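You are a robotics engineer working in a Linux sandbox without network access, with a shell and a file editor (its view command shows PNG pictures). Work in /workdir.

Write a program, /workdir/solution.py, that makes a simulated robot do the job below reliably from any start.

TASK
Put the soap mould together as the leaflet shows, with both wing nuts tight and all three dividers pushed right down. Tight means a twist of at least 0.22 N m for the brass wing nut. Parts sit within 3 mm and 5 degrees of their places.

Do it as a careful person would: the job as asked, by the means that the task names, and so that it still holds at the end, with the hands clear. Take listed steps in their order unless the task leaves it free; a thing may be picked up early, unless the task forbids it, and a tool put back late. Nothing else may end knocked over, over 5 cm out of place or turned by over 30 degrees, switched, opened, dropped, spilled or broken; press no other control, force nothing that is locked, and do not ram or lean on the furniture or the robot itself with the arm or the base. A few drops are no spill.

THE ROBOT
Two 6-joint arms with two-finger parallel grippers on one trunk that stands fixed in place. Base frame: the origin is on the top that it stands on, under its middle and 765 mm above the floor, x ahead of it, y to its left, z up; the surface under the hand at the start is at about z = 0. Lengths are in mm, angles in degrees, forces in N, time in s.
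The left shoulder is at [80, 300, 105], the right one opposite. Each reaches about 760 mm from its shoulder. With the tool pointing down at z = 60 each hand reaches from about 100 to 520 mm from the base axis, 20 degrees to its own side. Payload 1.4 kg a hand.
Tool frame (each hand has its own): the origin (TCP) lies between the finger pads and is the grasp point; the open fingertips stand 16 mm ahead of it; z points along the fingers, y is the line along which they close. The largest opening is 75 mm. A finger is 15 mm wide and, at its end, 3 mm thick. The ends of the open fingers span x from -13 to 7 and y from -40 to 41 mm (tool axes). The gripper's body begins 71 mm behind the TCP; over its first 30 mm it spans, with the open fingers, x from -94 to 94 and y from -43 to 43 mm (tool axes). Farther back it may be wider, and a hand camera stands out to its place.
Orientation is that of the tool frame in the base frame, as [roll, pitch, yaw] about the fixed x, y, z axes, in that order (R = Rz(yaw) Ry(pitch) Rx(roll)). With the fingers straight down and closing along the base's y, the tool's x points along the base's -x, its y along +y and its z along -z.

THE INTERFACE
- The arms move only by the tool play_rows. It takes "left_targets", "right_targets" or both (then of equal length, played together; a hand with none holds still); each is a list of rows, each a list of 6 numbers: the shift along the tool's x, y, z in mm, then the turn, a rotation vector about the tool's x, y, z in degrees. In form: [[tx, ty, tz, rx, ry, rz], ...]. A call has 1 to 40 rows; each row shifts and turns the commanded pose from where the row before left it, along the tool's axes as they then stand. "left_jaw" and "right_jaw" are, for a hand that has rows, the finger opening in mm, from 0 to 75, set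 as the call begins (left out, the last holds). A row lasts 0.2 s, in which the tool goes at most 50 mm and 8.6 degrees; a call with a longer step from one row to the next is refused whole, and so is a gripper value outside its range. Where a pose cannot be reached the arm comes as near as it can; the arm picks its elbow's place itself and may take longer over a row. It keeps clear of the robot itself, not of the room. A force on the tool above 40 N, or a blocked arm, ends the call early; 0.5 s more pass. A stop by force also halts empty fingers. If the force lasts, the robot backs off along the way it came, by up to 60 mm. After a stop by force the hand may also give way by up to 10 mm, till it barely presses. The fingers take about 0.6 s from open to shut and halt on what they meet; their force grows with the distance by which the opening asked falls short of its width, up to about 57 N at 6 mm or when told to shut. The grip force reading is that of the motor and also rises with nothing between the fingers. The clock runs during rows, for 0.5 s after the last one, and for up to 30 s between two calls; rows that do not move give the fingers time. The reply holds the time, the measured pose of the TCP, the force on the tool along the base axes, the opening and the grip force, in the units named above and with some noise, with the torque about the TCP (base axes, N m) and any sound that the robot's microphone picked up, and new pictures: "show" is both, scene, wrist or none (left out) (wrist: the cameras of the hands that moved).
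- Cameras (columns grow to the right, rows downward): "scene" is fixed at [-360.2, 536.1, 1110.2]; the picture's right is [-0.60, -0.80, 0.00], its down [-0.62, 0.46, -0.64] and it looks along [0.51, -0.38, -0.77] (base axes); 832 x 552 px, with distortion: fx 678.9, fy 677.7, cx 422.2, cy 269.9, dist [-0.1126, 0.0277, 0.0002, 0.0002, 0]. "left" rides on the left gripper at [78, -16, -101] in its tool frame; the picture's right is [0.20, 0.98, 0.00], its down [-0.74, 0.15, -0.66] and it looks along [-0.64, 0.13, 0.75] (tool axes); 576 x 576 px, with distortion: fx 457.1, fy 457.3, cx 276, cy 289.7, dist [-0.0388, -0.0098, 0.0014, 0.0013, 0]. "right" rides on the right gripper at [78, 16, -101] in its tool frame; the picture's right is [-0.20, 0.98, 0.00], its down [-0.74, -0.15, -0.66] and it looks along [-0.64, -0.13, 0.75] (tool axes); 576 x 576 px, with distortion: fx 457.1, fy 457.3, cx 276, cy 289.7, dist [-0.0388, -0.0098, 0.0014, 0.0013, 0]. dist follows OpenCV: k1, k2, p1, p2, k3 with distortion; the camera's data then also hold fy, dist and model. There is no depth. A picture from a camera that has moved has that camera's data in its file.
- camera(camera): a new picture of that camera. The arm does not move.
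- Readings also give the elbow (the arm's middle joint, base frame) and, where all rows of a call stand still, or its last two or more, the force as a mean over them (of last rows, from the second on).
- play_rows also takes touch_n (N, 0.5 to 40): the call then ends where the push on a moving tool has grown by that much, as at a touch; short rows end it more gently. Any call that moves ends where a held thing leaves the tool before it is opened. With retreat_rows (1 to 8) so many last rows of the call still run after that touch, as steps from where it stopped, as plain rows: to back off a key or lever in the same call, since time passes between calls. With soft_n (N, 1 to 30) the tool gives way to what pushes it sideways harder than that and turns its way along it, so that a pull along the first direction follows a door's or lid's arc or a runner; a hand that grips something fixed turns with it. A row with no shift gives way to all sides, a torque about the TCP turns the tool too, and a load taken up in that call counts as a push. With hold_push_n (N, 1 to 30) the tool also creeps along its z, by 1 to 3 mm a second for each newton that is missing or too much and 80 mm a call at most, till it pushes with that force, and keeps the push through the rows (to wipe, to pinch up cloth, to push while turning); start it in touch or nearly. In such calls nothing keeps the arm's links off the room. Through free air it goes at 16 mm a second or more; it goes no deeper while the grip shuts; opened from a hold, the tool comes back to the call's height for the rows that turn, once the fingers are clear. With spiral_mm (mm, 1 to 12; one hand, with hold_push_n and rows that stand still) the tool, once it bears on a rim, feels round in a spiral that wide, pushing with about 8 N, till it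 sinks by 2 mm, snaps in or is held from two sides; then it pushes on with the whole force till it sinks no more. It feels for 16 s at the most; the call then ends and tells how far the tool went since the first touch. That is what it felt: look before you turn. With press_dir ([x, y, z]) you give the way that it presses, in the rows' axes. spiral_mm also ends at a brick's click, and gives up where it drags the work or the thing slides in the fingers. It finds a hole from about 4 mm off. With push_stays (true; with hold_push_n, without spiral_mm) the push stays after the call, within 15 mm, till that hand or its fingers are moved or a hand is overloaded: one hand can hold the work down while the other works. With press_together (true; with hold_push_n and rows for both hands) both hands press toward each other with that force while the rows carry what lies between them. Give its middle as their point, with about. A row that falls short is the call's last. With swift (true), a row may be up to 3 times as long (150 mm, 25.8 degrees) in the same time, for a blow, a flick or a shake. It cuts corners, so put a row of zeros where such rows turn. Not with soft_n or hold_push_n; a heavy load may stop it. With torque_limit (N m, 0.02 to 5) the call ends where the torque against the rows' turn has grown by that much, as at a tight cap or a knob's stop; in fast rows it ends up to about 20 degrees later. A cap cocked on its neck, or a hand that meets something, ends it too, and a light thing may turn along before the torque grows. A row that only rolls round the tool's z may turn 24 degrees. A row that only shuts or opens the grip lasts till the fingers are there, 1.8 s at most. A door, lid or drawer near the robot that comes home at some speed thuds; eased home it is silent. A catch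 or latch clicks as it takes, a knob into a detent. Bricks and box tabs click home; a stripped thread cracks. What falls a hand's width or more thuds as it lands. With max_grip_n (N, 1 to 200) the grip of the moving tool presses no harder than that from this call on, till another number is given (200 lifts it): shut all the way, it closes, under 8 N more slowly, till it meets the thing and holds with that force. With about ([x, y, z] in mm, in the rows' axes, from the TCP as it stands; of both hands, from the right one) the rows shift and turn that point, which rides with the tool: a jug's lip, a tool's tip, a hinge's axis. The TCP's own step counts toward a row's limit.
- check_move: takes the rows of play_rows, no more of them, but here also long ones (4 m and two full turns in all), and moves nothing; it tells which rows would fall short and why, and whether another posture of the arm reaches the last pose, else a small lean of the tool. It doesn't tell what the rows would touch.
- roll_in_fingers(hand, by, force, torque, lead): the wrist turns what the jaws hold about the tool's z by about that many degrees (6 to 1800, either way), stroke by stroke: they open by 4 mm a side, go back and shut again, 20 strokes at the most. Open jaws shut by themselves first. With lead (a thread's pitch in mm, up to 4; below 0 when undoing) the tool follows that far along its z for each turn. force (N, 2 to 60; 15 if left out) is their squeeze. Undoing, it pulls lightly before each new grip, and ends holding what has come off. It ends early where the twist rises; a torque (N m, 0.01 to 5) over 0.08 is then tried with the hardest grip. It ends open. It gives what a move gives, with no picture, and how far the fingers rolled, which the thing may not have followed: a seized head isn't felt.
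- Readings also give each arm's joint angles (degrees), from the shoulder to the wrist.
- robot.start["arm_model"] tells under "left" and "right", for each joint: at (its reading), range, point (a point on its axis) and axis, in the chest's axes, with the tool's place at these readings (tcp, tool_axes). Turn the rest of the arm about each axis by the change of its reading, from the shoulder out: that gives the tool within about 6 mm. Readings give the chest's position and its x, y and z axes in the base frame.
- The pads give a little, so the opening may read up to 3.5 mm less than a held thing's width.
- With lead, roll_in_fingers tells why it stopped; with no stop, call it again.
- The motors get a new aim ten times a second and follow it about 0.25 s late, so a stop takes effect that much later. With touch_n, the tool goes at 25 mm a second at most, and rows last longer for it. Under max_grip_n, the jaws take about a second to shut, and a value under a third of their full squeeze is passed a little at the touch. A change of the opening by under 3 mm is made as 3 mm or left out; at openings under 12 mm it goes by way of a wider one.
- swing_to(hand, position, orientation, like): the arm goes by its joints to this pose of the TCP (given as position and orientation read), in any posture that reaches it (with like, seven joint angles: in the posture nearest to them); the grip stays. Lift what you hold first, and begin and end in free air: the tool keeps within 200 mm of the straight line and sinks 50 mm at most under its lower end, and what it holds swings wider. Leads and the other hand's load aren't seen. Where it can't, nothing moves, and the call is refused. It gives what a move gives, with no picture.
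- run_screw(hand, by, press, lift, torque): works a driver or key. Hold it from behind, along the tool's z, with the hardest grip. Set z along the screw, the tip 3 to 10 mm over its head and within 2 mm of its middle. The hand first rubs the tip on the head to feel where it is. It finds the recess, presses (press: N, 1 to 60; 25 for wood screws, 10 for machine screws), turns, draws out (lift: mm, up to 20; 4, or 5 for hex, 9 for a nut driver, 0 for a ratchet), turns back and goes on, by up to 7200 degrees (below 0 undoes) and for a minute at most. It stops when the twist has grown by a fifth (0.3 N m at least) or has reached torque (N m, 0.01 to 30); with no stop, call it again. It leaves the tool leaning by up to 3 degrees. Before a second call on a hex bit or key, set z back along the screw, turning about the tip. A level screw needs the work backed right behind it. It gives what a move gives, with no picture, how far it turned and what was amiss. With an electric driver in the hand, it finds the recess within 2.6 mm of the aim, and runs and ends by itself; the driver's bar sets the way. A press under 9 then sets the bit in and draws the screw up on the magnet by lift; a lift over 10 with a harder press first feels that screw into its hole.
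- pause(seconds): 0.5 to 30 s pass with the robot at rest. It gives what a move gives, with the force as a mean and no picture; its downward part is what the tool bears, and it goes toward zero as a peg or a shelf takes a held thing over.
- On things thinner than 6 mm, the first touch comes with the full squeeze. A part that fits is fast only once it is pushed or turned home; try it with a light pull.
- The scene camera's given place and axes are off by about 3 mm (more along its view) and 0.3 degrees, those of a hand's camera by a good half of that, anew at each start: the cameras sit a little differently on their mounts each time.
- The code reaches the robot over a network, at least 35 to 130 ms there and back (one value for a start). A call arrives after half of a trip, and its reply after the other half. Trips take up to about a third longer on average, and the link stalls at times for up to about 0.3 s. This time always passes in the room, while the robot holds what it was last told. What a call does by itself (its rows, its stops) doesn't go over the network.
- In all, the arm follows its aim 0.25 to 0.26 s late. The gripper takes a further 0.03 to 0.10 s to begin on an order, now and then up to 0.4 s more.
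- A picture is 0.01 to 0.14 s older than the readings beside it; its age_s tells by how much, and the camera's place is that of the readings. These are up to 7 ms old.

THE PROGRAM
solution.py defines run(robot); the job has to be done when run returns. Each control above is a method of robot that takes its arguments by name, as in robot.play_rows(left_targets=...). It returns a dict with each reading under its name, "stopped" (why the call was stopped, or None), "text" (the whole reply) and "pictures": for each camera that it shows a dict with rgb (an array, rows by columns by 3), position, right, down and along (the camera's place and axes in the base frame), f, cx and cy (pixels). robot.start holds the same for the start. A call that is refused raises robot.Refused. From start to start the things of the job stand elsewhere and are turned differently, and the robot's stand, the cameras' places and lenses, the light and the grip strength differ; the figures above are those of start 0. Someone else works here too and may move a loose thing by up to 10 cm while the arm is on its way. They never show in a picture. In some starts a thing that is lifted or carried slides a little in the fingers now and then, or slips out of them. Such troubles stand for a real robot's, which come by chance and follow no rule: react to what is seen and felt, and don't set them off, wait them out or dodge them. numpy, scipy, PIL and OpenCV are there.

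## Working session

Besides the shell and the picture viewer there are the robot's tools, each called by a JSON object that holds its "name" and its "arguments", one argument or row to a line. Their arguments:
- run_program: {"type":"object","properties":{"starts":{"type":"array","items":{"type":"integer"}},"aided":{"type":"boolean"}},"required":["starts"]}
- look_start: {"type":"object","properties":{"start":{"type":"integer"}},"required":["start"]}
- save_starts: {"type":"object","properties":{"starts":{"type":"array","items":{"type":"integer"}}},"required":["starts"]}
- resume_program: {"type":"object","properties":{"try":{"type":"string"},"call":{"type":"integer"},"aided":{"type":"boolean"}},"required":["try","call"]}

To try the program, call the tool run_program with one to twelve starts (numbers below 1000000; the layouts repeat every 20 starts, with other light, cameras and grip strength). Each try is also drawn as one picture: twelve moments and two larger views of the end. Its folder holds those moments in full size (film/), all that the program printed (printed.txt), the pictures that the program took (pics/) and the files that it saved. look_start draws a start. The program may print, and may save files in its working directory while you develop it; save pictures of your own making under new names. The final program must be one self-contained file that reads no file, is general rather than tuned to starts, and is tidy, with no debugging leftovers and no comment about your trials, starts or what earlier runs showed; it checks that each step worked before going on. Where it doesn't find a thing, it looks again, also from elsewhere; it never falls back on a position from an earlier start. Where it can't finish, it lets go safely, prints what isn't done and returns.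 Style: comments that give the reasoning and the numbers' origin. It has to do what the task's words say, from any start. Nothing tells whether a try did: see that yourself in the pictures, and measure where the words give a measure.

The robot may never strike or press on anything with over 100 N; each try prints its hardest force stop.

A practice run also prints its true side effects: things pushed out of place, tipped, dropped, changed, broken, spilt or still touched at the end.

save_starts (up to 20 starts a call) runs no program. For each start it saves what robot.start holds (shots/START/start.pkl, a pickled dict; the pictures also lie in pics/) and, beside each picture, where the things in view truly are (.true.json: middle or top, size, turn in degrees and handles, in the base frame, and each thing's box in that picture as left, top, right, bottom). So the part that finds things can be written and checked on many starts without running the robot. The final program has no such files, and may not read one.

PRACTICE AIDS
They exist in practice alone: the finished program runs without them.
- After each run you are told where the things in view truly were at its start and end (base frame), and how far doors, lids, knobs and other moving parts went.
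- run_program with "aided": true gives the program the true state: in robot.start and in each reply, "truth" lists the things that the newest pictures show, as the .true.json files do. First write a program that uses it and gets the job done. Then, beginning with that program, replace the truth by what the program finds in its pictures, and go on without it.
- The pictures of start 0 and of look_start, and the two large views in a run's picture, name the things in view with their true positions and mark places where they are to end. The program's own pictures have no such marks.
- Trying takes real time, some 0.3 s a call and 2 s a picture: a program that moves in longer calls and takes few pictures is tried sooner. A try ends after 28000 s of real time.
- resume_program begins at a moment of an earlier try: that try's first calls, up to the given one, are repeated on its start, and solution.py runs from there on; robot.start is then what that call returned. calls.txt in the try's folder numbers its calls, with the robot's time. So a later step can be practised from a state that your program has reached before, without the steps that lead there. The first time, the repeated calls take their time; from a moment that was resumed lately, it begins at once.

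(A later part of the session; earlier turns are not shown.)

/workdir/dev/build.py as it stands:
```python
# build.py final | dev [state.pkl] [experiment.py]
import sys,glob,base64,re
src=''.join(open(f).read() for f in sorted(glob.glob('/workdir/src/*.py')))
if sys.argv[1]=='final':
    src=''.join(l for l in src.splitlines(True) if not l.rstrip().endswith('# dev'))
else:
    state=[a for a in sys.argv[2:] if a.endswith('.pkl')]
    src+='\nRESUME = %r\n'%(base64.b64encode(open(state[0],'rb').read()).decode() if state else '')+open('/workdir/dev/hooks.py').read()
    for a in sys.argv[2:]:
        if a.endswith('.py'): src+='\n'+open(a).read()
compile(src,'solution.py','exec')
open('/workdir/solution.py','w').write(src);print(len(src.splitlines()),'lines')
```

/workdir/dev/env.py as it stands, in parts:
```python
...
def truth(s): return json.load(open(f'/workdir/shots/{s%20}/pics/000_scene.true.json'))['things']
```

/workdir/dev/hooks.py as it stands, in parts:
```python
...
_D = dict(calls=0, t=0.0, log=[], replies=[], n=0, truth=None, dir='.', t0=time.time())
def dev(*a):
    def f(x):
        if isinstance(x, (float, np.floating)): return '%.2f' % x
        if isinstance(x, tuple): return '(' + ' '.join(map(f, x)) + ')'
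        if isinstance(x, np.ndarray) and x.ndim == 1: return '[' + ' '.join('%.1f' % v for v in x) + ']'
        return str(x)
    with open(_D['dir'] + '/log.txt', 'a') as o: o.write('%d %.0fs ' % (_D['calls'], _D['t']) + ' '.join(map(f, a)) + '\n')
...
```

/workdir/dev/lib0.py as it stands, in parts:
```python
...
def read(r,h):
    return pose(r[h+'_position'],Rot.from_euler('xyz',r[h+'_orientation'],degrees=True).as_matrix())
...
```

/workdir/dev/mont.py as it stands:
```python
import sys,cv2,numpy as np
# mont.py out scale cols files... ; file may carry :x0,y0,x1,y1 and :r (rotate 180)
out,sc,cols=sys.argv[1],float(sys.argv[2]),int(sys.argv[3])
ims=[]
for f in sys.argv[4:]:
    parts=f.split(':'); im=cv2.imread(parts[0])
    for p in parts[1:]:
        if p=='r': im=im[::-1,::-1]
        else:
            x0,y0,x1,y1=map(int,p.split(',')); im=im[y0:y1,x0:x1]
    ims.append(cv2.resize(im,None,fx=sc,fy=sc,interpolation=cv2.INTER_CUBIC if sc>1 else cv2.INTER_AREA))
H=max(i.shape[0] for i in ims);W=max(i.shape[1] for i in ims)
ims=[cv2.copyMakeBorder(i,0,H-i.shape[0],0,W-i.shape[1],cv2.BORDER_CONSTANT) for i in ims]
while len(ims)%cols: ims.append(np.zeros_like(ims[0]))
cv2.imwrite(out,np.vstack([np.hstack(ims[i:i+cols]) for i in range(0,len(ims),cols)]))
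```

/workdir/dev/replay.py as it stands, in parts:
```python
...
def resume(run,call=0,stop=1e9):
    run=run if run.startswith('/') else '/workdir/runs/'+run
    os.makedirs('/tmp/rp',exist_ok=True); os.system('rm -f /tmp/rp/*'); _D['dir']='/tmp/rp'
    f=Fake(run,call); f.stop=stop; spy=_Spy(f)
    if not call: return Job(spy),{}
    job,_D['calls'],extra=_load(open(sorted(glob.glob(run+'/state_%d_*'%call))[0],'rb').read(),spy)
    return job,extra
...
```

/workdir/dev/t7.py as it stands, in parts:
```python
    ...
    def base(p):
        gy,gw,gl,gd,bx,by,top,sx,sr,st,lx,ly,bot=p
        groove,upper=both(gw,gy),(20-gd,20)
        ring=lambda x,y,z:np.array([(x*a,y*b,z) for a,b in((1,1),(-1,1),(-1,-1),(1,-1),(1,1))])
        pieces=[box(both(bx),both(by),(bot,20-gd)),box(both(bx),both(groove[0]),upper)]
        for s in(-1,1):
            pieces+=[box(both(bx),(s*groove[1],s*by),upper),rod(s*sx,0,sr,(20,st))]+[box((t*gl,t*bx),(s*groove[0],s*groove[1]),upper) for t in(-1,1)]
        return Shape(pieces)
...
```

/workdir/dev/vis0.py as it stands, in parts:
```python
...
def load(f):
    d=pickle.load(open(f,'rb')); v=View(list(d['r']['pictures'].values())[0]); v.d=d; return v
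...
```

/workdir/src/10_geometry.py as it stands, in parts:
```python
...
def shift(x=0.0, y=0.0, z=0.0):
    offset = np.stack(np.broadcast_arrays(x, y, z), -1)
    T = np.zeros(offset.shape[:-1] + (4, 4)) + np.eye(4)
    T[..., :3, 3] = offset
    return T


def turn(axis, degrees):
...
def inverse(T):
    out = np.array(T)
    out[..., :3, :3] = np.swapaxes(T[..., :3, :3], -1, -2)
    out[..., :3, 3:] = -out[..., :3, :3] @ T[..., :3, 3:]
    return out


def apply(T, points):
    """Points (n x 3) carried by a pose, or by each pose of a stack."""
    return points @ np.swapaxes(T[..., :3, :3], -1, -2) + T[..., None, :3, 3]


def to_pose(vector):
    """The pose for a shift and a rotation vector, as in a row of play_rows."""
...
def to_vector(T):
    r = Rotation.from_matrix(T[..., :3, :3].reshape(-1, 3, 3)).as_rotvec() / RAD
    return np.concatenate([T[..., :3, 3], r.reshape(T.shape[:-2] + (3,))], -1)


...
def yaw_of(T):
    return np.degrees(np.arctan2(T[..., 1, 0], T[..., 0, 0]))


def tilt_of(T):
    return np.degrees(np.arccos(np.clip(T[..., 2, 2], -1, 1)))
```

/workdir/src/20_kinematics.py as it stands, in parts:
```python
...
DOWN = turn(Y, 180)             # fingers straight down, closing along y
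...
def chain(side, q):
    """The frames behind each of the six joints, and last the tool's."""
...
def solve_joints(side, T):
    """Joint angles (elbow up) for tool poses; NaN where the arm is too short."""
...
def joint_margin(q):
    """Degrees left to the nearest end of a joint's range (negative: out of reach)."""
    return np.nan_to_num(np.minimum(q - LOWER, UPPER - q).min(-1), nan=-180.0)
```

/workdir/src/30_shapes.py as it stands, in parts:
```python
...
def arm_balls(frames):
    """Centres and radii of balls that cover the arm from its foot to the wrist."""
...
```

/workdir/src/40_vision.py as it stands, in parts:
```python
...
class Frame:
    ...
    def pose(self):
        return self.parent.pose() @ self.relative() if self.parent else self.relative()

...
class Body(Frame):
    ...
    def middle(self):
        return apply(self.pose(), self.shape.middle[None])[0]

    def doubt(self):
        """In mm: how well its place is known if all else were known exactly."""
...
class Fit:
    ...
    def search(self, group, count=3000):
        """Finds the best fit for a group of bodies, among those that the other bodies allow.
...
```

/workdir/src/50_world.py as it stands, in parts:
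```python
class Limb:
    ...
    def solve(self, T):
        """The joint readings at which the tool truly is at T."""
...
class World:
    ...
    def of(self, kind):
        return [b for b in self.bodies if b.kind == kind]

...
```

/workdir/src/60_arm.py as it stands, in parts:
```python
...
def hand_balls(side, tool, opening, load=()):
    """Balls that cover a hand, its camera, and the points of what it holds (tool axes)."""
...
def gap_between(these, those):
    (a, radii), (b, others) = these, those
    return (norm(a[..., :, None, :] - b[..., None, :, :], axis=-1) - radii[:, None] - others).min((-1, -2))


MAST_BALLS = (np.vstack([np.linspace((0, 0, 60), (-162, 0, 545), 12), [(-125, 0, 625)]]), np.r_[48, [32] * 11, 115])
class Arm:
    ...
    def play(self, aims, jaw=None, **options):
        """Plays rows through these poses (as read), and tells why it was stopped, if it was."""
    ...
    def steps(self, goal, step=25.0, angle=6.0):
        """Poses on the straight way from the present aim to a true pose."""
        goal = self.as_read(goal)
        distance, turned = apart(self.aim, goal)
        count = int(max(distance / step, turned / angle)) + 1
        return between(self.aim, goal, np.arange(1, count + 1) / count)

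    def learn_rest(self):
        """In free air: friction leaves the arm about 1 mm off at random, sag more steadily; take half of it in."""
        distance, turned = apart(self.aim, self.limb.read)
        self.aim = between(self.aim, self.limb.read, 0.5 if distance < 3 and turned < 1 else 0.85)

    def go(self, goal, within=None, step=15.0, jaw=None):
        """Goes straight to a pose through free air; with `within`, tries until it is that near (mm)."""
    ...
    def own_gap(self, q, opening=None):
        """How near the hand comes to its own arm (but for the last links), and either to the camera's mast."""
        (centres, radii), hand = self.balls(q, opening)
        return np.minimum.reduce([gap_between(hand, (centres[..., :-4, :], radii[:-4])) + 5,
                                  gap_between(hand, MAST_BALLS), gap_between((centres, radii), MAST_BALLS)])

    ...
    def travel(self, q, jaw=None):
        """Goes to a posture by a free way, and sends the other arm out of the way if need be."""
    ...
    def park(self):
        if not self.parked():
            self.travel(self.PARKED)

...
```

View /workdir/runs/007_start0/film.png

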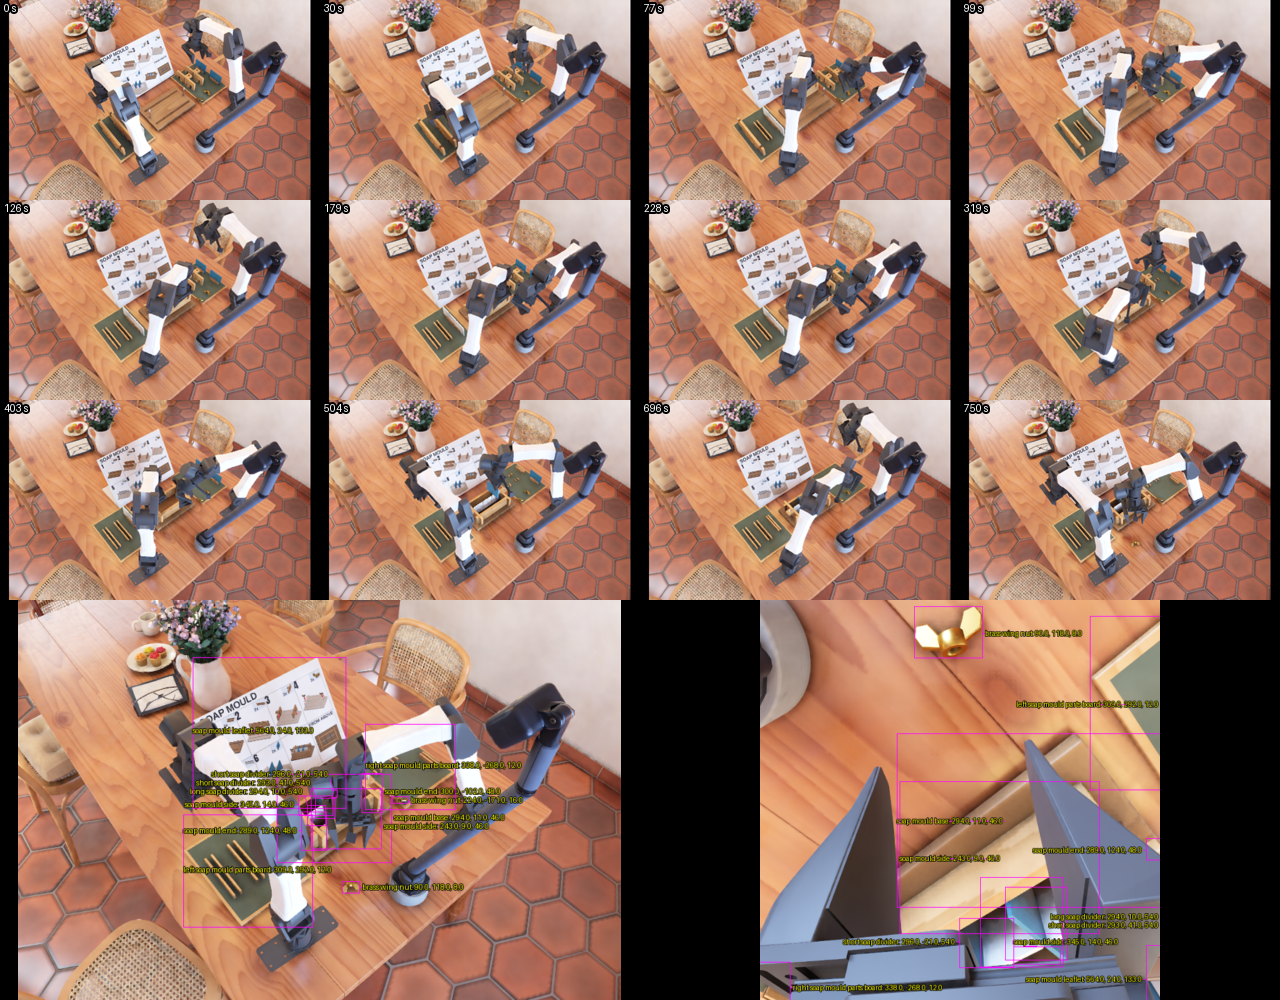

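```bash
cd /workdir && sed -n '/^41[0-9] /,$p' runs/007_start0/log.txt | cut -c1-150 | grep -v "^ " | tail -42; cat > dev/j1.py <<'EOF'
exec(open('/workdir/dev/env.py').read())
def rd(r,h):
    T=shift(*r[h+'_position']);T[:3,:3]=Rotation.from_euler('xyz',r[h+'_orientation'],degrees=True).as_matrix();return T
def series(R,start,h):
    sg=1 if h=='left' else -1; cmd=rd(start,h); out=[]
    for n,name,kw,r in R:
        if name!='play_rows' or h+'_targets' not in kw: continue
        P=[cmd]
        for row in kw[h+'_targets']: P.append(P[-1]@to_pose(row))
        cmd=P[-1]; Q=solve_joints(sg,np.array(P))
        out.append(dict(n=n,Q=Q,q=solve_joints(sg,rd(r,h)),cmd=cmd,read=rd(r,h),f=np.array(r[h+'_force']),t=r['time_s'],tq=r[h+'_wrist_torque']))
    return out
if __name__=='__main__':
    R=[r for r in pickle.load(open('runs/006_start0/replies.pkl','rb')) if r[0]<=56]+pickle.load(open('runs/007_start0/replies.pkl','rb'))
    start=pickle.load(open('runs/006_start0/start.pkl','rb'))
    for h,a,b in(('left',66,80),('left',100,106),('left',115,123),('left',132,141),('right',305,317)):
        for d in series(R,start,h):
            if a<=d['n']<=b: print(d['n'],len(d['Q'])-1,'dq',d['Q'][-1]-d['Q'][0],'lag',d['Q'][-1]-d['q'],(d['cmd']-d['read'])[:3,3].round(1))
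        print()
EOF
python3 dev/j1.py
```

```text
410 674s sink [-0.4 -0.4 0.4 -0.1 -0.0 -0.2] [1.8 3.1 12.0]
411 674s     see right 0.4/0.04 si:22/0.75 en:26/0.67 lo:32/0.71 *sh:15/0.81 sh:14/0.78
411 674s   error [-0.3 -0.3 0.6 -0.1 0.0 -0.2] in hand [41.8 0.1 50.0 -0.0 -155.5 -0.1]
412 674s     see left 0.1/0.02 ba:42/0.52 ri:44/0.63 si:30/0.79 si:33/0.83 en:61/0.78 en:34/0.61 lo:31/0.67 *sh:18/0.60 sh:12/0.81 nu:9/0.38 nu:16/0.6
412 674s   error [-0.2 -0.2 0.5 -0.1 -0.1 -0.2] in hand [41.8 0.1 50.1 -0.0 -155.5 -0.1]
416 679s     see left 0.1/0.01 ba:42/0.53 ri:61/0.64 si:39/0.72 si:33/0.80 en:61/0.77 en:36/0.64 lo:31/0.58 *sh:22/0.68 sh:15/0.77 nu:9/0.36 nu:16/0.6
416 679s   seated [-0.4 0.4 0.9 -0.4 -0.5 0.1]
417 679s     see right 0.4/0.10 le:19/0.61 si:29/0.73 en:21/0.61 lo:33/0.68 *sh:17/0.85 sh:17/0.67
417 679s   seated [-0.1 -0.2 0.5 -0.0 -0.5 -0.1]
417 679s CHECKPOINT short real 1387s
417 679s no arm can bring the nut to its place
417 679s carry nut left 20.54 False [0.0 9.8 22.6 97.5 -97.5 45.5] [130.0 80.0 1.8 10.9 6.3 59.8]
420 696s     see left 2.5/0.41 ri:131/0.64 *nu:72/0.43
425 700s     see left 0.2/0.04 ri:129/0.64 *nu:68/0.43 nu:28/0.60
427 703s     see left 0.8/0.07 ri:122/0.57 *nu:64/0.45 nu:57/0.61
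429 706s gripped [-0.9 0.4 -0.0 -0.1 0.1 -0.2] 44.10
430 706s     see left 0.4/0.05 ri:121/0.58 *nu:54/0.67 nu:49/0.59
433 717s     see left 1.6/0.35 ba:23/0.71 le:17/0.76 en:12/0.83 *nu:54/0.67
435 718s     see left 0.3/0.09 ba:23/0.71 le:17/0.76 en:12/0.86 *nu:55/0.68
436 722s lower 52.34 [1.0 1.9 -2.7]
441 730s     see left 0.5/0.09 nu:60/0.11
441 730s     see left 0.0/0.00 
443 737s     see left 0.9/0.16 ba:28/0.67 le:37/0.73 si:12/0.86 en:10/0.94 sh:8/0.65
443 737s   set down [11.6 14.0 56.2 -1.4 -0.6 0.6]
443 737s CHECKPOINT nut real 1473s
443 737s no arm can bring the nut to its place
443 737s carry nut right 0.12 True [0.0 1.0 21.7 127.3 127.3 -0.0] [306.4 -111.8 75.6 -0.2 0.1 -146.9]
446 750s     see right 0.3/0.21 ba:34/0.64 le:25/0.69 si:14/0.73 sh:10/0.66
446 750s Traceback (most recent call last):
KeyError: <<run_path>.Body object at 0x7f118c98f110>

446 750s END real 1491s
67 7 dq [ 0.09 -1.54 -7.91  9.45 -0.03  0.1 ] lag [ 0.14  0.02 -0.58  0.64  0.34  0.28] [-0.   0.1  2.6]
69 29 dq [ 72.51  19.24 -21.34   2.02  -1.09 -17.76] lag [-0.32  0.65 -0.67  0.32 -0.04 -0.35] [ 2.5 -0.3 -1. ]
73 3 dq [-0.01  0.02  2.33 -2.67  0.59  0.22] lag [-0.09 -0.01  0.09 -0.19  0.28 -0.19] [ 1.5  0.4 -0.3]
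76 1 dq [-0.03 -0.24  0.23 -0.17  0.07 -0.05] lag [-0.12 -0.26  0.32 -0.35  0.36 -0.24] [1.8 0.8 0.2]
77 1 dq [ 0.01 -0.26  0.25 -0.19  0.09 -0.03] lag [-0.12 -0.25 -0.05 -0.01  0.54 -0.28] [2.4 0.8 1.8]
78 1 dq [ 0.01 -0.12 -0.06  0.07  0.14 -0.03] lag [-0.21 -0.18 -0.15  0.08  0.31 -0.1 ] [2.1 0.8 1.7]
79 1 dq [-0.04 -0.03 -0.08  0.09 -0.04  0.07] lag [-0.23 -0.22 -0.25  0.21  0.27 -0.02] [2.  0.8 2.4]
80 4 dq [-0.03  0.18  1.46 -1.65 -0.04  0.09] lag [-0.3   0.48 -0.4  -0.4   0.09  0.03] [ 3.3 -1.8 -1.5]

102 1 dq [-0.07  0.23 -0.2   0.15  0.04 -0.14] lag [-0.1   0.41 -0.64  0.68  0.02 -0.21] [0.7 0.4 0.5]
103 1 dq [ 0.04  0.13 -0.04  0.09  0.04 -0.09] lag [-0.06  0.54 -0.68  0.77  0.05 -0.3 ] [ 0.5  0.6 -0. ]
104 1 dq [ 0.04  0.13 -0.04  0.09  0.04 -0.09] lag [-0.23  0.4  -0.7   0.84 -0.04 -0.41] [1.1 1.1 0.8]
105 1 dq [-0.06 -0.   -0.03  0.08 -0.03 -0.1 ] lag [-0.29  0.4  -0.73  0.92 -0.07 -0.5 ] [1.4 1.4 1. ]
106 4 dq [-0.05  0.18  1.39 -1.52 -0.03 -0.08] lag [-0.12  0.48 -0.09 -0.24 -0.01 -0.17] [ 1.3 -0.6 -2.6]

116 3 dq [-0.03 -0.99 -1.22  1.58 -0.28 -0.01] lag [ 0.02 -0.17 -0.17  0.31 -0.06 -0.2 ] [-0.3  0.2  1.8]
119 1 dq [ 0.17 -0.39  0.31 -0.26  0.06  0.05] lag [-0.01 -0.5   0.15  0.03 -0.09 -0.15] [-0.4  0.4  2.3]
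120 1 dq [ 0.05 -0.31  0.29 -0.27 -0.02  0.08] lag [ 0.08  0.   -0.54  0.41  0.03 -0.14] [ 0.2 -0.9  2.3]
121 1 dq [ 0.07  0.1  -0.2   0.05  0.05  0.05] lag [ 0.13  0.03 -0.61  0.36  0.17 -0.01] [ 0.4 -1.3  2.4]
122 1 dq [ 0.06  0.06 -0.14  0.    0.1   0.09] lag [ 0.16 -0.01 -0.29  0.29  0.18  0.04] [-0.3 -0.4  1.4]
123 4 dq [ 0.05  0.18  1.26 -1.37  0.05  0.08] lag [ 0.09  0.23 -0.22 -0.3   0.05  0.1 ] [ 0.7 -2.1 -0.6]

133 3 dq [-0.27 -0.75 -1.53  1.74 -0.42 -0.11] lag [-0.13 -0.13 -0.37  0.38 -0.47 -0.25] [-0.3 -0.4  2.2]
136 1 dq [-0.07 -0.1  -0.03  0.   -0.15 -0.02] lag [-0.   -0.18 -0.45  0.48 -0.36 -0.27] [-0.6 -0.7  2.9]
137 1 dq [ 0.   -0.05 -0.04  0.06 -0.09 -0.07] lag [ 0.03 -0.22 -0.27  0.4  -0.17 -0.01] [-0.7 -0.   2.4]
138 1 dq [ 0.02 -0.05  0.07 -0.01  0.05  0.1 ] lag [ 0.05 -0.19 -0.2   0.41 -0.08  0.1 ] [-0.9  0.3  2. ]
139 1 dq [ 0.02 -0.01  0.07  0.    0.07  0.1 ] lag [ 0.06  0.06 -0.54  0.47 -0.06  0.08] [-0.3 -0.7  1.9]
140 4 dq [ 0.03  0.31  1.13 -1.42  0.05  0.06] lag [ 0.07  0.38 -0.37  0.23 -0.01  0.12] [-0.2 -0.8 -0.6]
141 3 dq [ 0.01  0.14  0.79 -0.92  0.    0.01] lag [-0.01  0.27  0.14 -0.29  0.03  0.14] [ 0.2 -0.3 -2.2]

305 19 dq [ 60.4    8.71 -22.83  21.07  18.03  58.23] lag [-0.02  0.25  0.05 -0.13  0.16  0.63] [ 0.8  0.6 -1.6]
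309 4 dq [ 0.3   0.14  2.69 -2.74 -0.11 -0.02] lag [-0.06  0.07  0.49 -0.67  0.02  0.29] [ 1.   0.8 -2.5]
312 1 dq [ 0.09 -0.12  0.3  -0.33  0.03 -0.01] lag [ 0.13 -0.07  0.25 -0.33  0.13  0.4 ] [-0.1  0.9 -0.6]
313 1 dq [ 0.1  -0.12 -0.01  0.03  0.02  0.01] lag [ 0.14 -0.18  0.23 -0.29  0.15  0.43] [-0.2  0.8  0.1]
314 1 dq [ 0.05 -0.11 -0.01  0.04  0.02  0.02] lag [ 0.05 -0.38  0.59 -0.43  0.13  0.35] [-0.3 -0.3 -0.4]
315 1 dq [-0.02 -0.16  0.17 -0.05  0.   -0.03] lag [ 0.09 -0.18  0.42 -0.34  0.14  0.4 ] [-0.3  0.2 -0.8]
316 4 dq [ 0.02 -0.16  1.75 -1.56  0.    0.02] lag [-0.13 -0.15  0.17 -0.5   0.06  0.19] [1.5 0.6 0.2]
317 5 dq [ 0.01 -0.16  2.02 -1.87  0.    0.01] lag [-0.15 -0.15  0.49 -0.68  0.05  0.21] [ 1.3  0.2 -1.2]
```

```bash
cd /workdir && python3 - <<'EOF'
import pickle,numpy as np
R=pickle.load(open('runs/007_start0/replies.pkl','rb'))
for n,name,kw,r in R:
    if 431<=n<=439 and name!='camera': print(n,len(kw.get('left_targets',[])),np.round(np.sum(kw.get('left_targets',[[0]]),0),1),r['time_s'],r['left_position'],r['left_orientation'],r['left_joint angles'],r['left_opening'],r['text'].split('\n')[0][:200] if 'time_s' not in r['text'].split('\n')[0] else '', [k for k in r if not k.startswith(('left','right','chest')) and k not in('time_s','text','stopped','pictures')])
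print([r['text'] for n,_,_,r in R if n==436][0])
EOF
python3 dev/mont.py v/a.png 0.8 3 runs/007_start0/o04{20,27,30,33,35,41}*.jpg
```

```text
431 8 [-29.3   0.5 -30.5  -0.1  -0.6  -0.1] 708.9 [239.4, -235.8, 69.6] [-179.3, 42.2, 105.4] [70.7, 39.1, 0.0, 72.0, 26.8, 86.7, -2.8] 44.1  []
432 36 [  76.2 -221.4 -172.2    1.3   30.4  149.3] 716.8 [133.2, 107.3, 77.5] [-179.7, -39.4, -36.1] [109.8, -37.9, 0.0, 156.1, 49.1, 127.6, -110.5] 44.1  []
434 8 [-17.8  23.1  35.7  -0.5  -3.2   1.6] 718.2 [133.2, 107.3, 77.4] [-179.7, -39.3, -36.1] [109.8, -37.9, 0.0, 156.1, 49.1, 127.6, -110.5] 44.1  []
436 12 [ 7.4 21.9  4.1 -0.9 -2.8  1.5] 721.5 [128.4, 87.0, 79.5] [-178.4, -37.1, -38.3] [107.1, -32.2, 0.0, 152.4, 46.3, 124.9, -115.0] 44.1  []
437 5 [ 2.5 -6.8 -6.   1.   1.1 -0. ] 723.2 [129.1, 91.8, 85.2] [-178.3, -37.4, -38.5] [107.6, -34.1, 0.0, 151.9, 48.9, 125.3, -114.6] 44.1  []
438 1 [ 0. -0.  0.  0.  0.  0.] 724.2 [129.2, 91.7, 85.6] [-178.4, -37.4, -38.2] [107.6, -34.1, 0.0, 151.8, 48.9, 125.3, -114.4] 54.0  []
439 9 [ 28.4  -5.8 -40.2   0.    0.3  -0.1] 726.6 [131.1, 97.3, 134.7] [-178.5, -38.0, -38.1] [107.9, -37.8, 0.0, 142.2, 62.1, 125.9, -114.1] 54.0  []
time_s: 721.5
left_position: [128.4, 87.0, 79.5]
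left_orientation: [-178.4, -37.1, -38.3]
left_force: [1.0, 1.9, -2.7]
left_wrist_torque: [-0.01, -0.03, 0.04]
left_opening: 44.1
left_grip_force: 57.1
left_joint angles: [107.1, -32.2, 0.0, 152.4, 46.3, 124.9, -115.0]
left_elbow: [95.0, 416.0, 328.1]
right_position: [381.6, -329.9, 233.9]
right_orientation: [-179.4, 24.9, 175.0]
right_force: [4.0, -0.3, 2.6]
right_wrist_torque: [-0.02, -0.07, -0.04]
right_opening: 12.9
right_grip_force: 0.0
right_joint angles: [-5.0, 2.4, 0.0, 77.6, 75.2, 90.6, 0.0]
right_elbow: [91.0, -303.1, 369.0]
left joints allow a turn about the tool's z of: [0.0, -260.0]
chest position: [0.1, -0.0, 105.0]
chest axes: [[1.0, 0.0, 0.0], [0.0, 1.0, 0.0], [0.0, 0.0, 1.0]]
```

View /workdir/v/a.png

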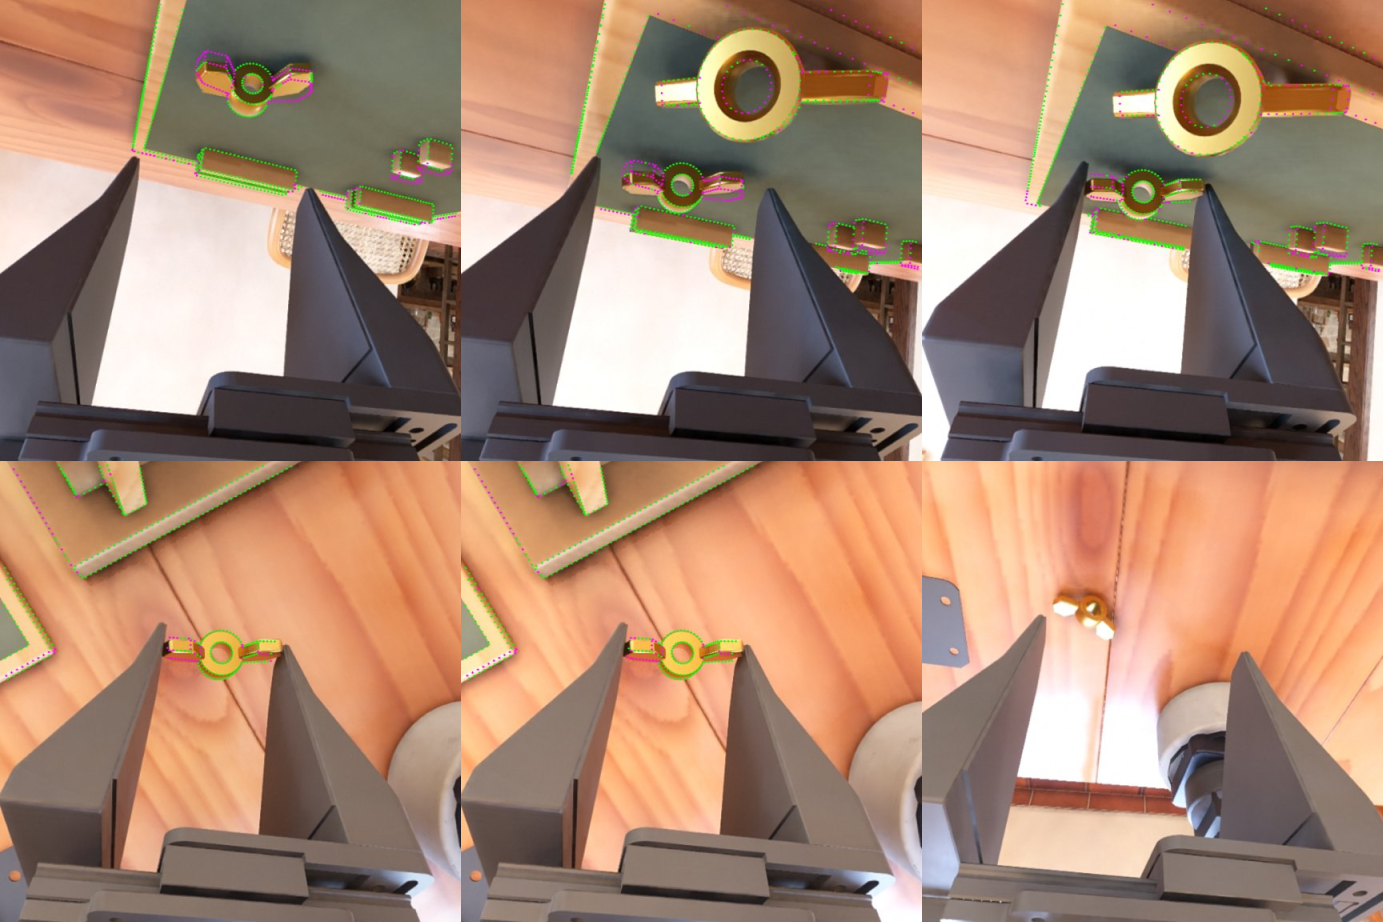

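```bash
cd /workdir && cat > dev/x2.py <<'EOF'
def experiment(job):
    w=job.world; rs=np.random.RandomState(0); out=[]
    for a in job.arms: a.park()
    def check(arm,q):
        path=np.linspace(arm.limb.joints.q,q,13)[1:]
        P=chain(arm.side,path)[-1]
        rows=to_vector(inverse(np.concatenate([[arm.aim],P[:-1]]))@P)
        try: r=job.robot.check_move(**{arm.name+'_targets':rows.tolist()})
        except job.robot.Refused as e: r=dict(text='REFUSED '+str(e))
        out.append((arm.name,path,{k:v for k,v in r.items() if k not in('pictures','truth')}))
    check(job.left,np.array([107.1,-32.2,152.4,52,124.9,-110]))
    check(job.left,np.array([109.8,-33,158,45,127.6,-110]))
    n=0;t=time.time()
    while n<700 and time.time()-t<400:
        arm=job.arms[n%2]
        T=shift(rs.uniform(60,330),arm.side*rs.uniform(-150,330),rs.uniform(8,140))@turn(Z,rs.uniform(0,360))@turn(Y,rs.uniform(0,55))@turn(Z,rs.uniform(0,360))@DOWN
        q=solve_joints(arm.side,T)
        if joint_margin(q)<2: continue
        g=arm.own_gap(q,60)
        if g<-15 or (g>70 and rs.rand()<.8): continue
        check(arm,q); n+=1
    pickle.dump(out,open('checks.pkl','wb'))
    arm=job.left
    T=w.base.pose()@shift(40,0,20+17)@turn(Z,180)@DOWN
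    arm.travel(arm.limb.solve(shift(z=25)@T),0)
    for touch in (6,6,12):
        arm.go(shift(z=15)@T)
        before=arm.aim
        s=arm.play(arm.steps(shift(z=-20)@T,2),touch_n=touch)
        dev('touch',touch,s,to_vector(inverse(T)@arm.pose()),arm.limb.force); dev(_D['replies'][-1][3]['text'][:300])
        for k in range(2):
            arm.play([arm.aim]*2); dev('still',to_vector(inverse(T)@arm.pose()),arm.limb.force)
        arm.play(arm.steps(shift(z=15)@T,3)); dev('up 15',to_vector(inverse(T)@arm.pose()),arm.limb.force); arm.learn_rest()
EOF
python3 dev/build.py dev runs/006_start0/state_21_survey.pkl dev/x2.py
```

```text
1806 lines
```

{"name": "resume_program", "arguments": {
  "try": "006_start0",
  "call": 21
}}

```text
start 0: the program ran to its end; ended at 169 s after 720 calls; force stops 0; side effects: none; picture: runs/008_start0/film.png
truly, at the start (base frame, mm): soap mould base middle [294.0, 11.0, 46.0], turned -87.0 degrees; soap mould side middle [306.0, 361.0, 38.0], turned 3.0 degrees; soap mould end middle [375.0, -204.0, 36.0], turned -87.0 degrees; short soap divider middle [282.0, -349.0, 42.0], turned 3.0 degrees; soap mould side middle [310.0, 292.0, 38.0], turned 3.0 degrees; soap mould end middle [378.0, -274.0, 36.0], turned -87.0 degrees; short soap divider middle [407.0, -342.0, 42.0], turned 3.0 degrees; long soap divider middle [313.0, 222.0, 42.0], turned 3.0 degrees; brass wing nut middle [224.0, -171.0, 16.0], turned 41.0 degrees; brass wing nut middle [235.0, -241.0, 17.0], turned -167.0 degrees; right soap mould parts board middle [338.0, -268.0, 12.0], turned -87.0 degrees; left soap mould parts board middle [309.0, 292.0, 12.0], turned -87.0 degrees; soap mould leaflet middle [564.0, 24.0, 133.0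], turned -86.0 degrees
truly, at the end (base frame, mm): soap mould base middle [294.0, 11.0, 46.0], turned -87.0 degrees; soap mould side middle [306.0, 361.0, 38.0], turned 3.0 degrees; soap mould end middle [375.0, -204.0, 36.0], turned -87.0 degrees; short soap divider middle [282.0, -349.0, 42.0], turned 3.0 degrees; soap mould side middle [310.0, 292.0, 38.0], turned 3.0 degrees; soap mould end middle [378.0, -274.0, 36.0], turned -87.0 degrees; short soap divider middle [407.0, -342.0, 42.0], turned 3.0 degrees; long soap divider middle [313.0, 222.0, 42.0], turned 3.0 degrees; brass wing nut middle [224.0, -171.0, 16.0], turned 41.0 degrees; brass wing nut middle [235.0, -241.0, 17.0], turned -167.0 degrees; right soap mould parts board middle [338.0, -268.0, 12.0], turned -87.0 degrees; left soap mould parts board middle [309.0, 292.0, 12.0], turned -87.0 degrees; soap mould leaflet middle [564.0, 24.0, 133.0], turned -86.0 degrees
```

```bash
cd /workdir; grep -v "^left\|^right\|^chest" runs/008_start0/log.txt | cut -c1-250; python3 - <<'EOF'
import pickle,numpy as np,re,collections
C=pickle.load(open('runs/008_start0/checks.pkl','rb'))
print(C[0][2]);print(C[1][2])
c=collections.Counter(re.sub(r'[-\d.]+','#',re.sub(r'(left|right)','H',x[2]['text']))[-170:] for x in C)
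for k,v in c.most_common(14): print(v,repr(k))
EOF
```

```text
728 152s STOPPED stopped in row 9 (left hand): the force on the tool changed by as much as was asked; the commanded pose now lies on the row's line, as far along as the tool got
728 152s touch 6 stopped in row 9 (left hand): the force on the tool changed by as much as was asked; the commanded pose now lies on the row's line, as far along as the tool got [-0.4 0.5 -2.9 -0.2 0.2 -0.1] [-2.1 3.2 0.3]
728 152s time_s: 152.5
729 154s still [-0.4 0.5 -2.9 -0.2 0.2 -0.1] [-2.4 3.2 -0.1]
730 155s still [-0.4 0.5 -2.9 -0.2 0.2 -0.1] [-2.0 2.7 -0.1]
731 156s up 15 [-0.1 0.5 -13.5 -0.1 0.1 -0.1] [0.1 -0.1 -3.1]
733 158s STOPPED stopped in row 3 (left hand): the force on the tool changed by as much as was asked; the commanded pose now lies on the row's line, as far along as the tool got
733 158s touch 6 stopped in row 3 (left hand): the force on the tool changed by as much as was asked; the commanded pose now lies on the row's line, as far along as the tool got [0.7 -0.3 -11.7 -0.1 0.2 -0.1] [0.5 0.0 -1.1]
733 158s time_s: 158.3
734 159s still [0.7 -0.3 -11.7 -0.1 0.2 -0.1] [0.1 -0.3 -1.4]
735 160s still [0.7 -0.3 -11.7 -0.1 0.2 -0.1] [0.3 -0.3 -1.3]
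736 161s up 15 [-1.0 1.2 -15.9 0.0 -0.2 0.1] [-1.7 2.3 -1.1]
738 165s STOPPED stopped in row 10 (left hand): the force on the tool changed by as much as was asked; the commanded pose now lies on the row's line, as far along as the tool got
738 165s touch 12 stopped in row 10 (left hand): the force on the tool changed by as much as was asked; the commanded pose now lies on the row's line, as far along as the tool got [0.6 -0.7 -2.7 0.0 0.1 0.3] [-1.9 3.4 -0.5]
738 165s time_s: 164.9
739 166s still [0.2 -1.0 -2.6 0.1 0.1 0.3] [-2.8 4.2 0.3]
740 167s still [0.2 -1.0 -2.6 0.1 0.1 0.3] [-2.7 3.8 0.1]
741 168s up 15 [-1.4 0.1 -13.1 0.1 0.1 0.0] [0.1 0.3 -2.8]
741 168s END real 232s
{'stopped': None, 'text': 'every row is in reach', 'every row is in reach': ''}
{'stopped': None, 'text': "left hand would fall short: row 12 (row 12: the arm would meet the robot's body; short by 30.0 mm and 18.0 degrees; no clear posture reaches the last pose from here; it does with the tool turned by [13.0, 4.0, 7.0] degrees about the base axes)", 'left hand would fall short': "row 12 (row 12: the arm would meet the robot's body; short by 30.0 mm and 18.0 degrees; no clear posture reaches the last pose from here; it does with the tool turned by [13.0, 4.0, 7.0] degrees about the base axes)"}
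659 'every row is in reach'
30 "et the robot's body; short by # mm and # degrees; no clear posture reaches the last pose from here; it does with the tool turned by [#, #, #] degrees about the base axes)"
7 "H hand would fall short: row #, # (row #: the arm would meet the robot's body; short by # mm and # degrees; no clear posture reaches the last pose from here)"
5 "H hand would fall short: row # (row #: the arm would meet the robot's body; short by # mm and # degrees; no clear posture reaches the last pose from here)"
1 "H hand would fall short: row #, #, # (row #: the arm would meet the robot's body; short by # mm and # degrees; no clear posture reaches the last pose from here)"
```

```bash
cd /workdir && cat > /tmp/a.py <<'EOF'
exec(open('/workdir/dev/env.py').read());import re
C=pickle.load(open('runs/008_start0/checks.pkl','rb'))
D=[]
for name,path,r in C:
    sg=1 if name=='left' else -1
    m=re.search(r'short: row (\d+)',r['text']); k=int(m.group(1))-1 if m else None
    for q,bad in ([(path[k],1),(path[k-1],0)] if m else [(path[-1],0)]):
        F=chain(sg,q); hand=hand_balls(sg,F[-1],75); c,ra=arm_balls(F)
        g=[gap_between(hand,(c[:3],ra[:3])),gap_between(hand,(c[3:11],ra[3:11])),gap_between(hand,MAST_BALLS),gap_between((c,ra),MAST_BALLS),gap_between((c[-5:],ra[-5:]),(c[:3],ra[:3]))]
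        D.append((bad,sg,q,np.array(g),F[-1][:3,3],F[3][:3,3],F[4][:3,3]))
for d in sorted([d for d in D if d[0]],key=lambda d:d[2][2])[::2]: print(d[1],d[2].round(0),d[3].round(0),d[4].round(0))
G=np.array([d[3] for d in D if not d[0]]);print(np.percentile(G,[0,1,5,50],axis=0))
Q=np.array([d[2] for d in D if not d[0]]);print(np.percentile(Q,[0,1,50,99,100],axis=0))
EOF
python3 /tmp/a.py
```

```text
-1 [ 90.  49.  60.  69. 102.  -9.] [245. 125.  25.  66. 337.] [ 99. 135.  16.]
1 [ 88.   7.  95.  74.  76. -61.] [179. 149.  -9.  69. 257.] [ 67.  -1. 130.]
1 [ 93.   8. 111.  70.  85. -64.] [118. 116.  -5.  19. 201.] [71. 58. 62.]
-1 [ 55.  18. 129.  74.  86.   2.] [ 24. -10.  86. 141. 123.] [ 102. -216.   31.]
-1 [ 30. -30. 131.  82.  80.  18.] [-11.  -5. 153. 207. 110.] [ 112. -222.  113.]
-1 [ 71. -51. 133.  85.  97.  82.] [-29. -23. 124. 196.  99.] [  68. -202.  124.]
-1 [ 22.   4. 135.  72.  67. -45.] [  3.  -0. 160. 208. 100.] [ 134. -233.   33.]
-1 [  2.  25. 137.  70.  96.   9.] [ -7. -24. 226. 212.  95.] [ 110. -309.   14.]
-1 [ 48. -45. 138.  80.  58. -98.] [-13.  -7. 130. 202.  81.] [  99. -182.  102.]
1 [ 46. -36. 140.  58. 130. -13.] [  3.  -8. 203. 202.  94.] [236. 280. 119.]
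1 [ 29. -35. 141.  81.  74. -47.] [-19. -13. 159. 207.  70.] [108. 258.  75.]
-1 [ 23. -43. 142.  79. 128.  87.] [-13.  -7. 165. 208.  67.] [ 177. -324.   89.]
1 [ 35. -61. 142.  71.  81. 108.] [-22. -16. 130. 206.  70.] [138. 162. 131.]
-1 [ 13. -55. 144.  74.  77. -98.] [-30. -24. 205. 210.  60.] [ 184. -277.   86.]
-1 [ 98.  -8. 145.  54. 115. -35.] [21. 18. 45. 60. 76.] [ 135. -167.   26.]
1 [  95.   -4.  145.   34.  119. -111.] [ 76.  83. -13.  37.  98.] [153.  55.  18.]
1 [ 96.  -3. 146.  74. 132. -13.] [-21. -20.  81.  53.  51.] [172. 235.  82.]
-1 [103. -16. 147.  49.  99. -37.] [ 4. 10. 14. 66. 73.] [  81. -155.   11.]
-1 [121. -61. 148.  82. 122.  57.] [-12. -11. 127. 195.  38.] [  82. -227.   72.]
1 [ 53. -16. 151.  60. 119. -55.] [-14.  -8. 161. 161.  39.] [199. 300.  38.]
1 [ 110.  -33.  158.   45.  128. -110.] [ 10.  16.  39. 112.  26.] [133. 106.  60.]
1 [ 69. -51. 165.  32.  92.  84.] [ 13.  19.  54. 155.  13.] [ 94. 102.  27.]
[[-22.13 -17.54 -16.93  17.64  11.44]
 [ -7.62  -7.24  -9.97  35.11  43.36]
 [  1.37   3.29   8.49  62.36  72.83]
 [113.58  96.76 124.48 194.26 185.73]]
[[ -42.84  -73.54   38.85  -16.75   35.93 -115.83]
 [ -22.7   -55.82   54.53   -2.34   40.78 -113.37]
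 [  53.73    5.06  117.73   64.2    89.95    3.6 ]
 [ 107.07   52.    157.28   85.29  138.29  112.43]
 [ 132.27   60.48  164.58   85.9   142.76  115.86]]
```

```bash
cd /workdir && cat >> /tmp/a.py <<'EOF'
print('---')
G=np.array([d[3] for d in D]);B=np.array([d[0] for d in D])>0
for t in((10,10,15),(20,20,28),(24,24,30)):
    rej=(G[:,0]<t[0])|(G[:,1]<t[1])|(G[:,2]<t[2]); print(t,(rej&B).sum(),B.sum(),(rej&~B).sum())
for d in D:
    if d[0] and d[3][0]>=10 and d[3][1]>=10 and d[3][2]>=15: print(d[1],d[2].round(0),d[3].round(0),d[4].round(0),d[5].round(0))
EOF
python3 /tmp/a.py | sed -n '/---/,$p'
```

```text
---
(10, 10, 15) 35 43 124
(20, 20, 28) 41 43 184
(24, 24, 30) 42 43 199
1 [ 110.  -33.  158.   45.  128. -110.] [ 10.  16.  39. 112.  26.] [133. 106.  60.] [ 22. 195. 235.]
1 [ 69. -51. 165.  32.  92.  84.] [ 13.  19.  54. 155.  13.] [ 94. 102.  27.] [ 83. 241. 229.]
-1 [ 72. -15. 149.  38. 137.  41.] [ 21.  39. 104. 104.  75.] [ 206. -173.   19.] [ 111. -138.  231.]
-1 [ 97.   4. 130.  71. 133. -63.] [ 54.  60.  22.  20. 123.] [ 180. -116.   95.] [ 28. -45. 240.]
-1 [ 74.  22. 122.  82.  98.  25.] [ 37.  27.  53.  66. 146.] [  95. -197.   48.] [145.  -1. 186.]
-1 [ 47.  -4. 134.  69.  75.  56.] [ 20.  26.  82. 186. 108.] [  92. -151.   52.] [ 214. -132.  257.]
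-1 [ 90.  49.  60.  69. 102.  -9.] [245. 125.  25.  66. 337.] [ 99. 135.  16.] [ 58. 172. 253.]
-1 [ 98.  -8. 145.  54. 115. -35.] [21. 18. 45. 60. 76.] [ 135. -167.   26.] [  32. -108.  230.]
```

```bash
cd /workdir && cat > /tmp/a.py <<'EOF'
exec(open('/workdir/dev/replay.py').read())
for run,c in(('006_start0',21),('007_start0',417)):
    job,_=resume(run,c)
    for n in job.world.of('nut'): T=n.pose();print(n.middle(),tilt_of(T),yaw_of(T),np.degrees(np.arcsin(T[2,0])),apply(T,n.shape.corners)[:,2].min(),n.doubt())
print([t for t in truth(0) if 'nut' in t['name']])
EOF
python3 /tmp/a.py; python3 dev/mont.py v/a.png 1 2 runs/006_start0/o00{15,17,19,21}*.jpg:0,0,576,400
```

```text
[ 241.1  -241.2    17.23] 90.59194308327216 -167.07114889256948 0.7534929126341473 8.43376515454637 0.17911754125837773
[ 228.79 -170.61   15.64] 117.74626962968587 41.81961294986365 0.7417397341566584 7.9671351778320325 0.19913648958259447
[ 242.35 -240.42   17.08] 91.0275393816433 -167.92334620720678 0.6042444517185903 8.288307025090852 0.8137797430271791
[ 228.53 -170.5    15.84] 117.55143673955794 41.81222589244275 0.6472367107873812 8.150785879370472 0.6202116304759724
[{'name': 'brass wing nut', 'centre': [224.0, -171.0, 16.0], 'size': [46.0, 18.0, 23.0], 'yaw': 41.0, 'tilt': 117, 'foot_top_z': [2.0, 29.0], 'box': [516, 270, 538, 280]}, {'name': 'brass wing nut', 'centre': [235.0, -241.0, 17.0], 'size': [46.0, 18.0, 23.0], 'yaw': -167.0, 'tilt': 90, 'foot_top_z': [8.0, 26.0], 'box': [536, 249, 556, 264]}][ WARN:0@0.017] global loadsave.cpp:275 findDecoder imread_('runs/006_start0/o0015*.jpg'): can't open/read file: check file path/integrity
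Traceback (most recent call last):
  File "/workdir/dev/mont.py", line 10, in <module>
    x0,y0,x1,y1=map(int,p.split(',')); im=im[y0:y1,x0:x1]
                                          ~~^^^^^^^^^^^^^
TypeError: 'NoneType' object is not subscriptable
```

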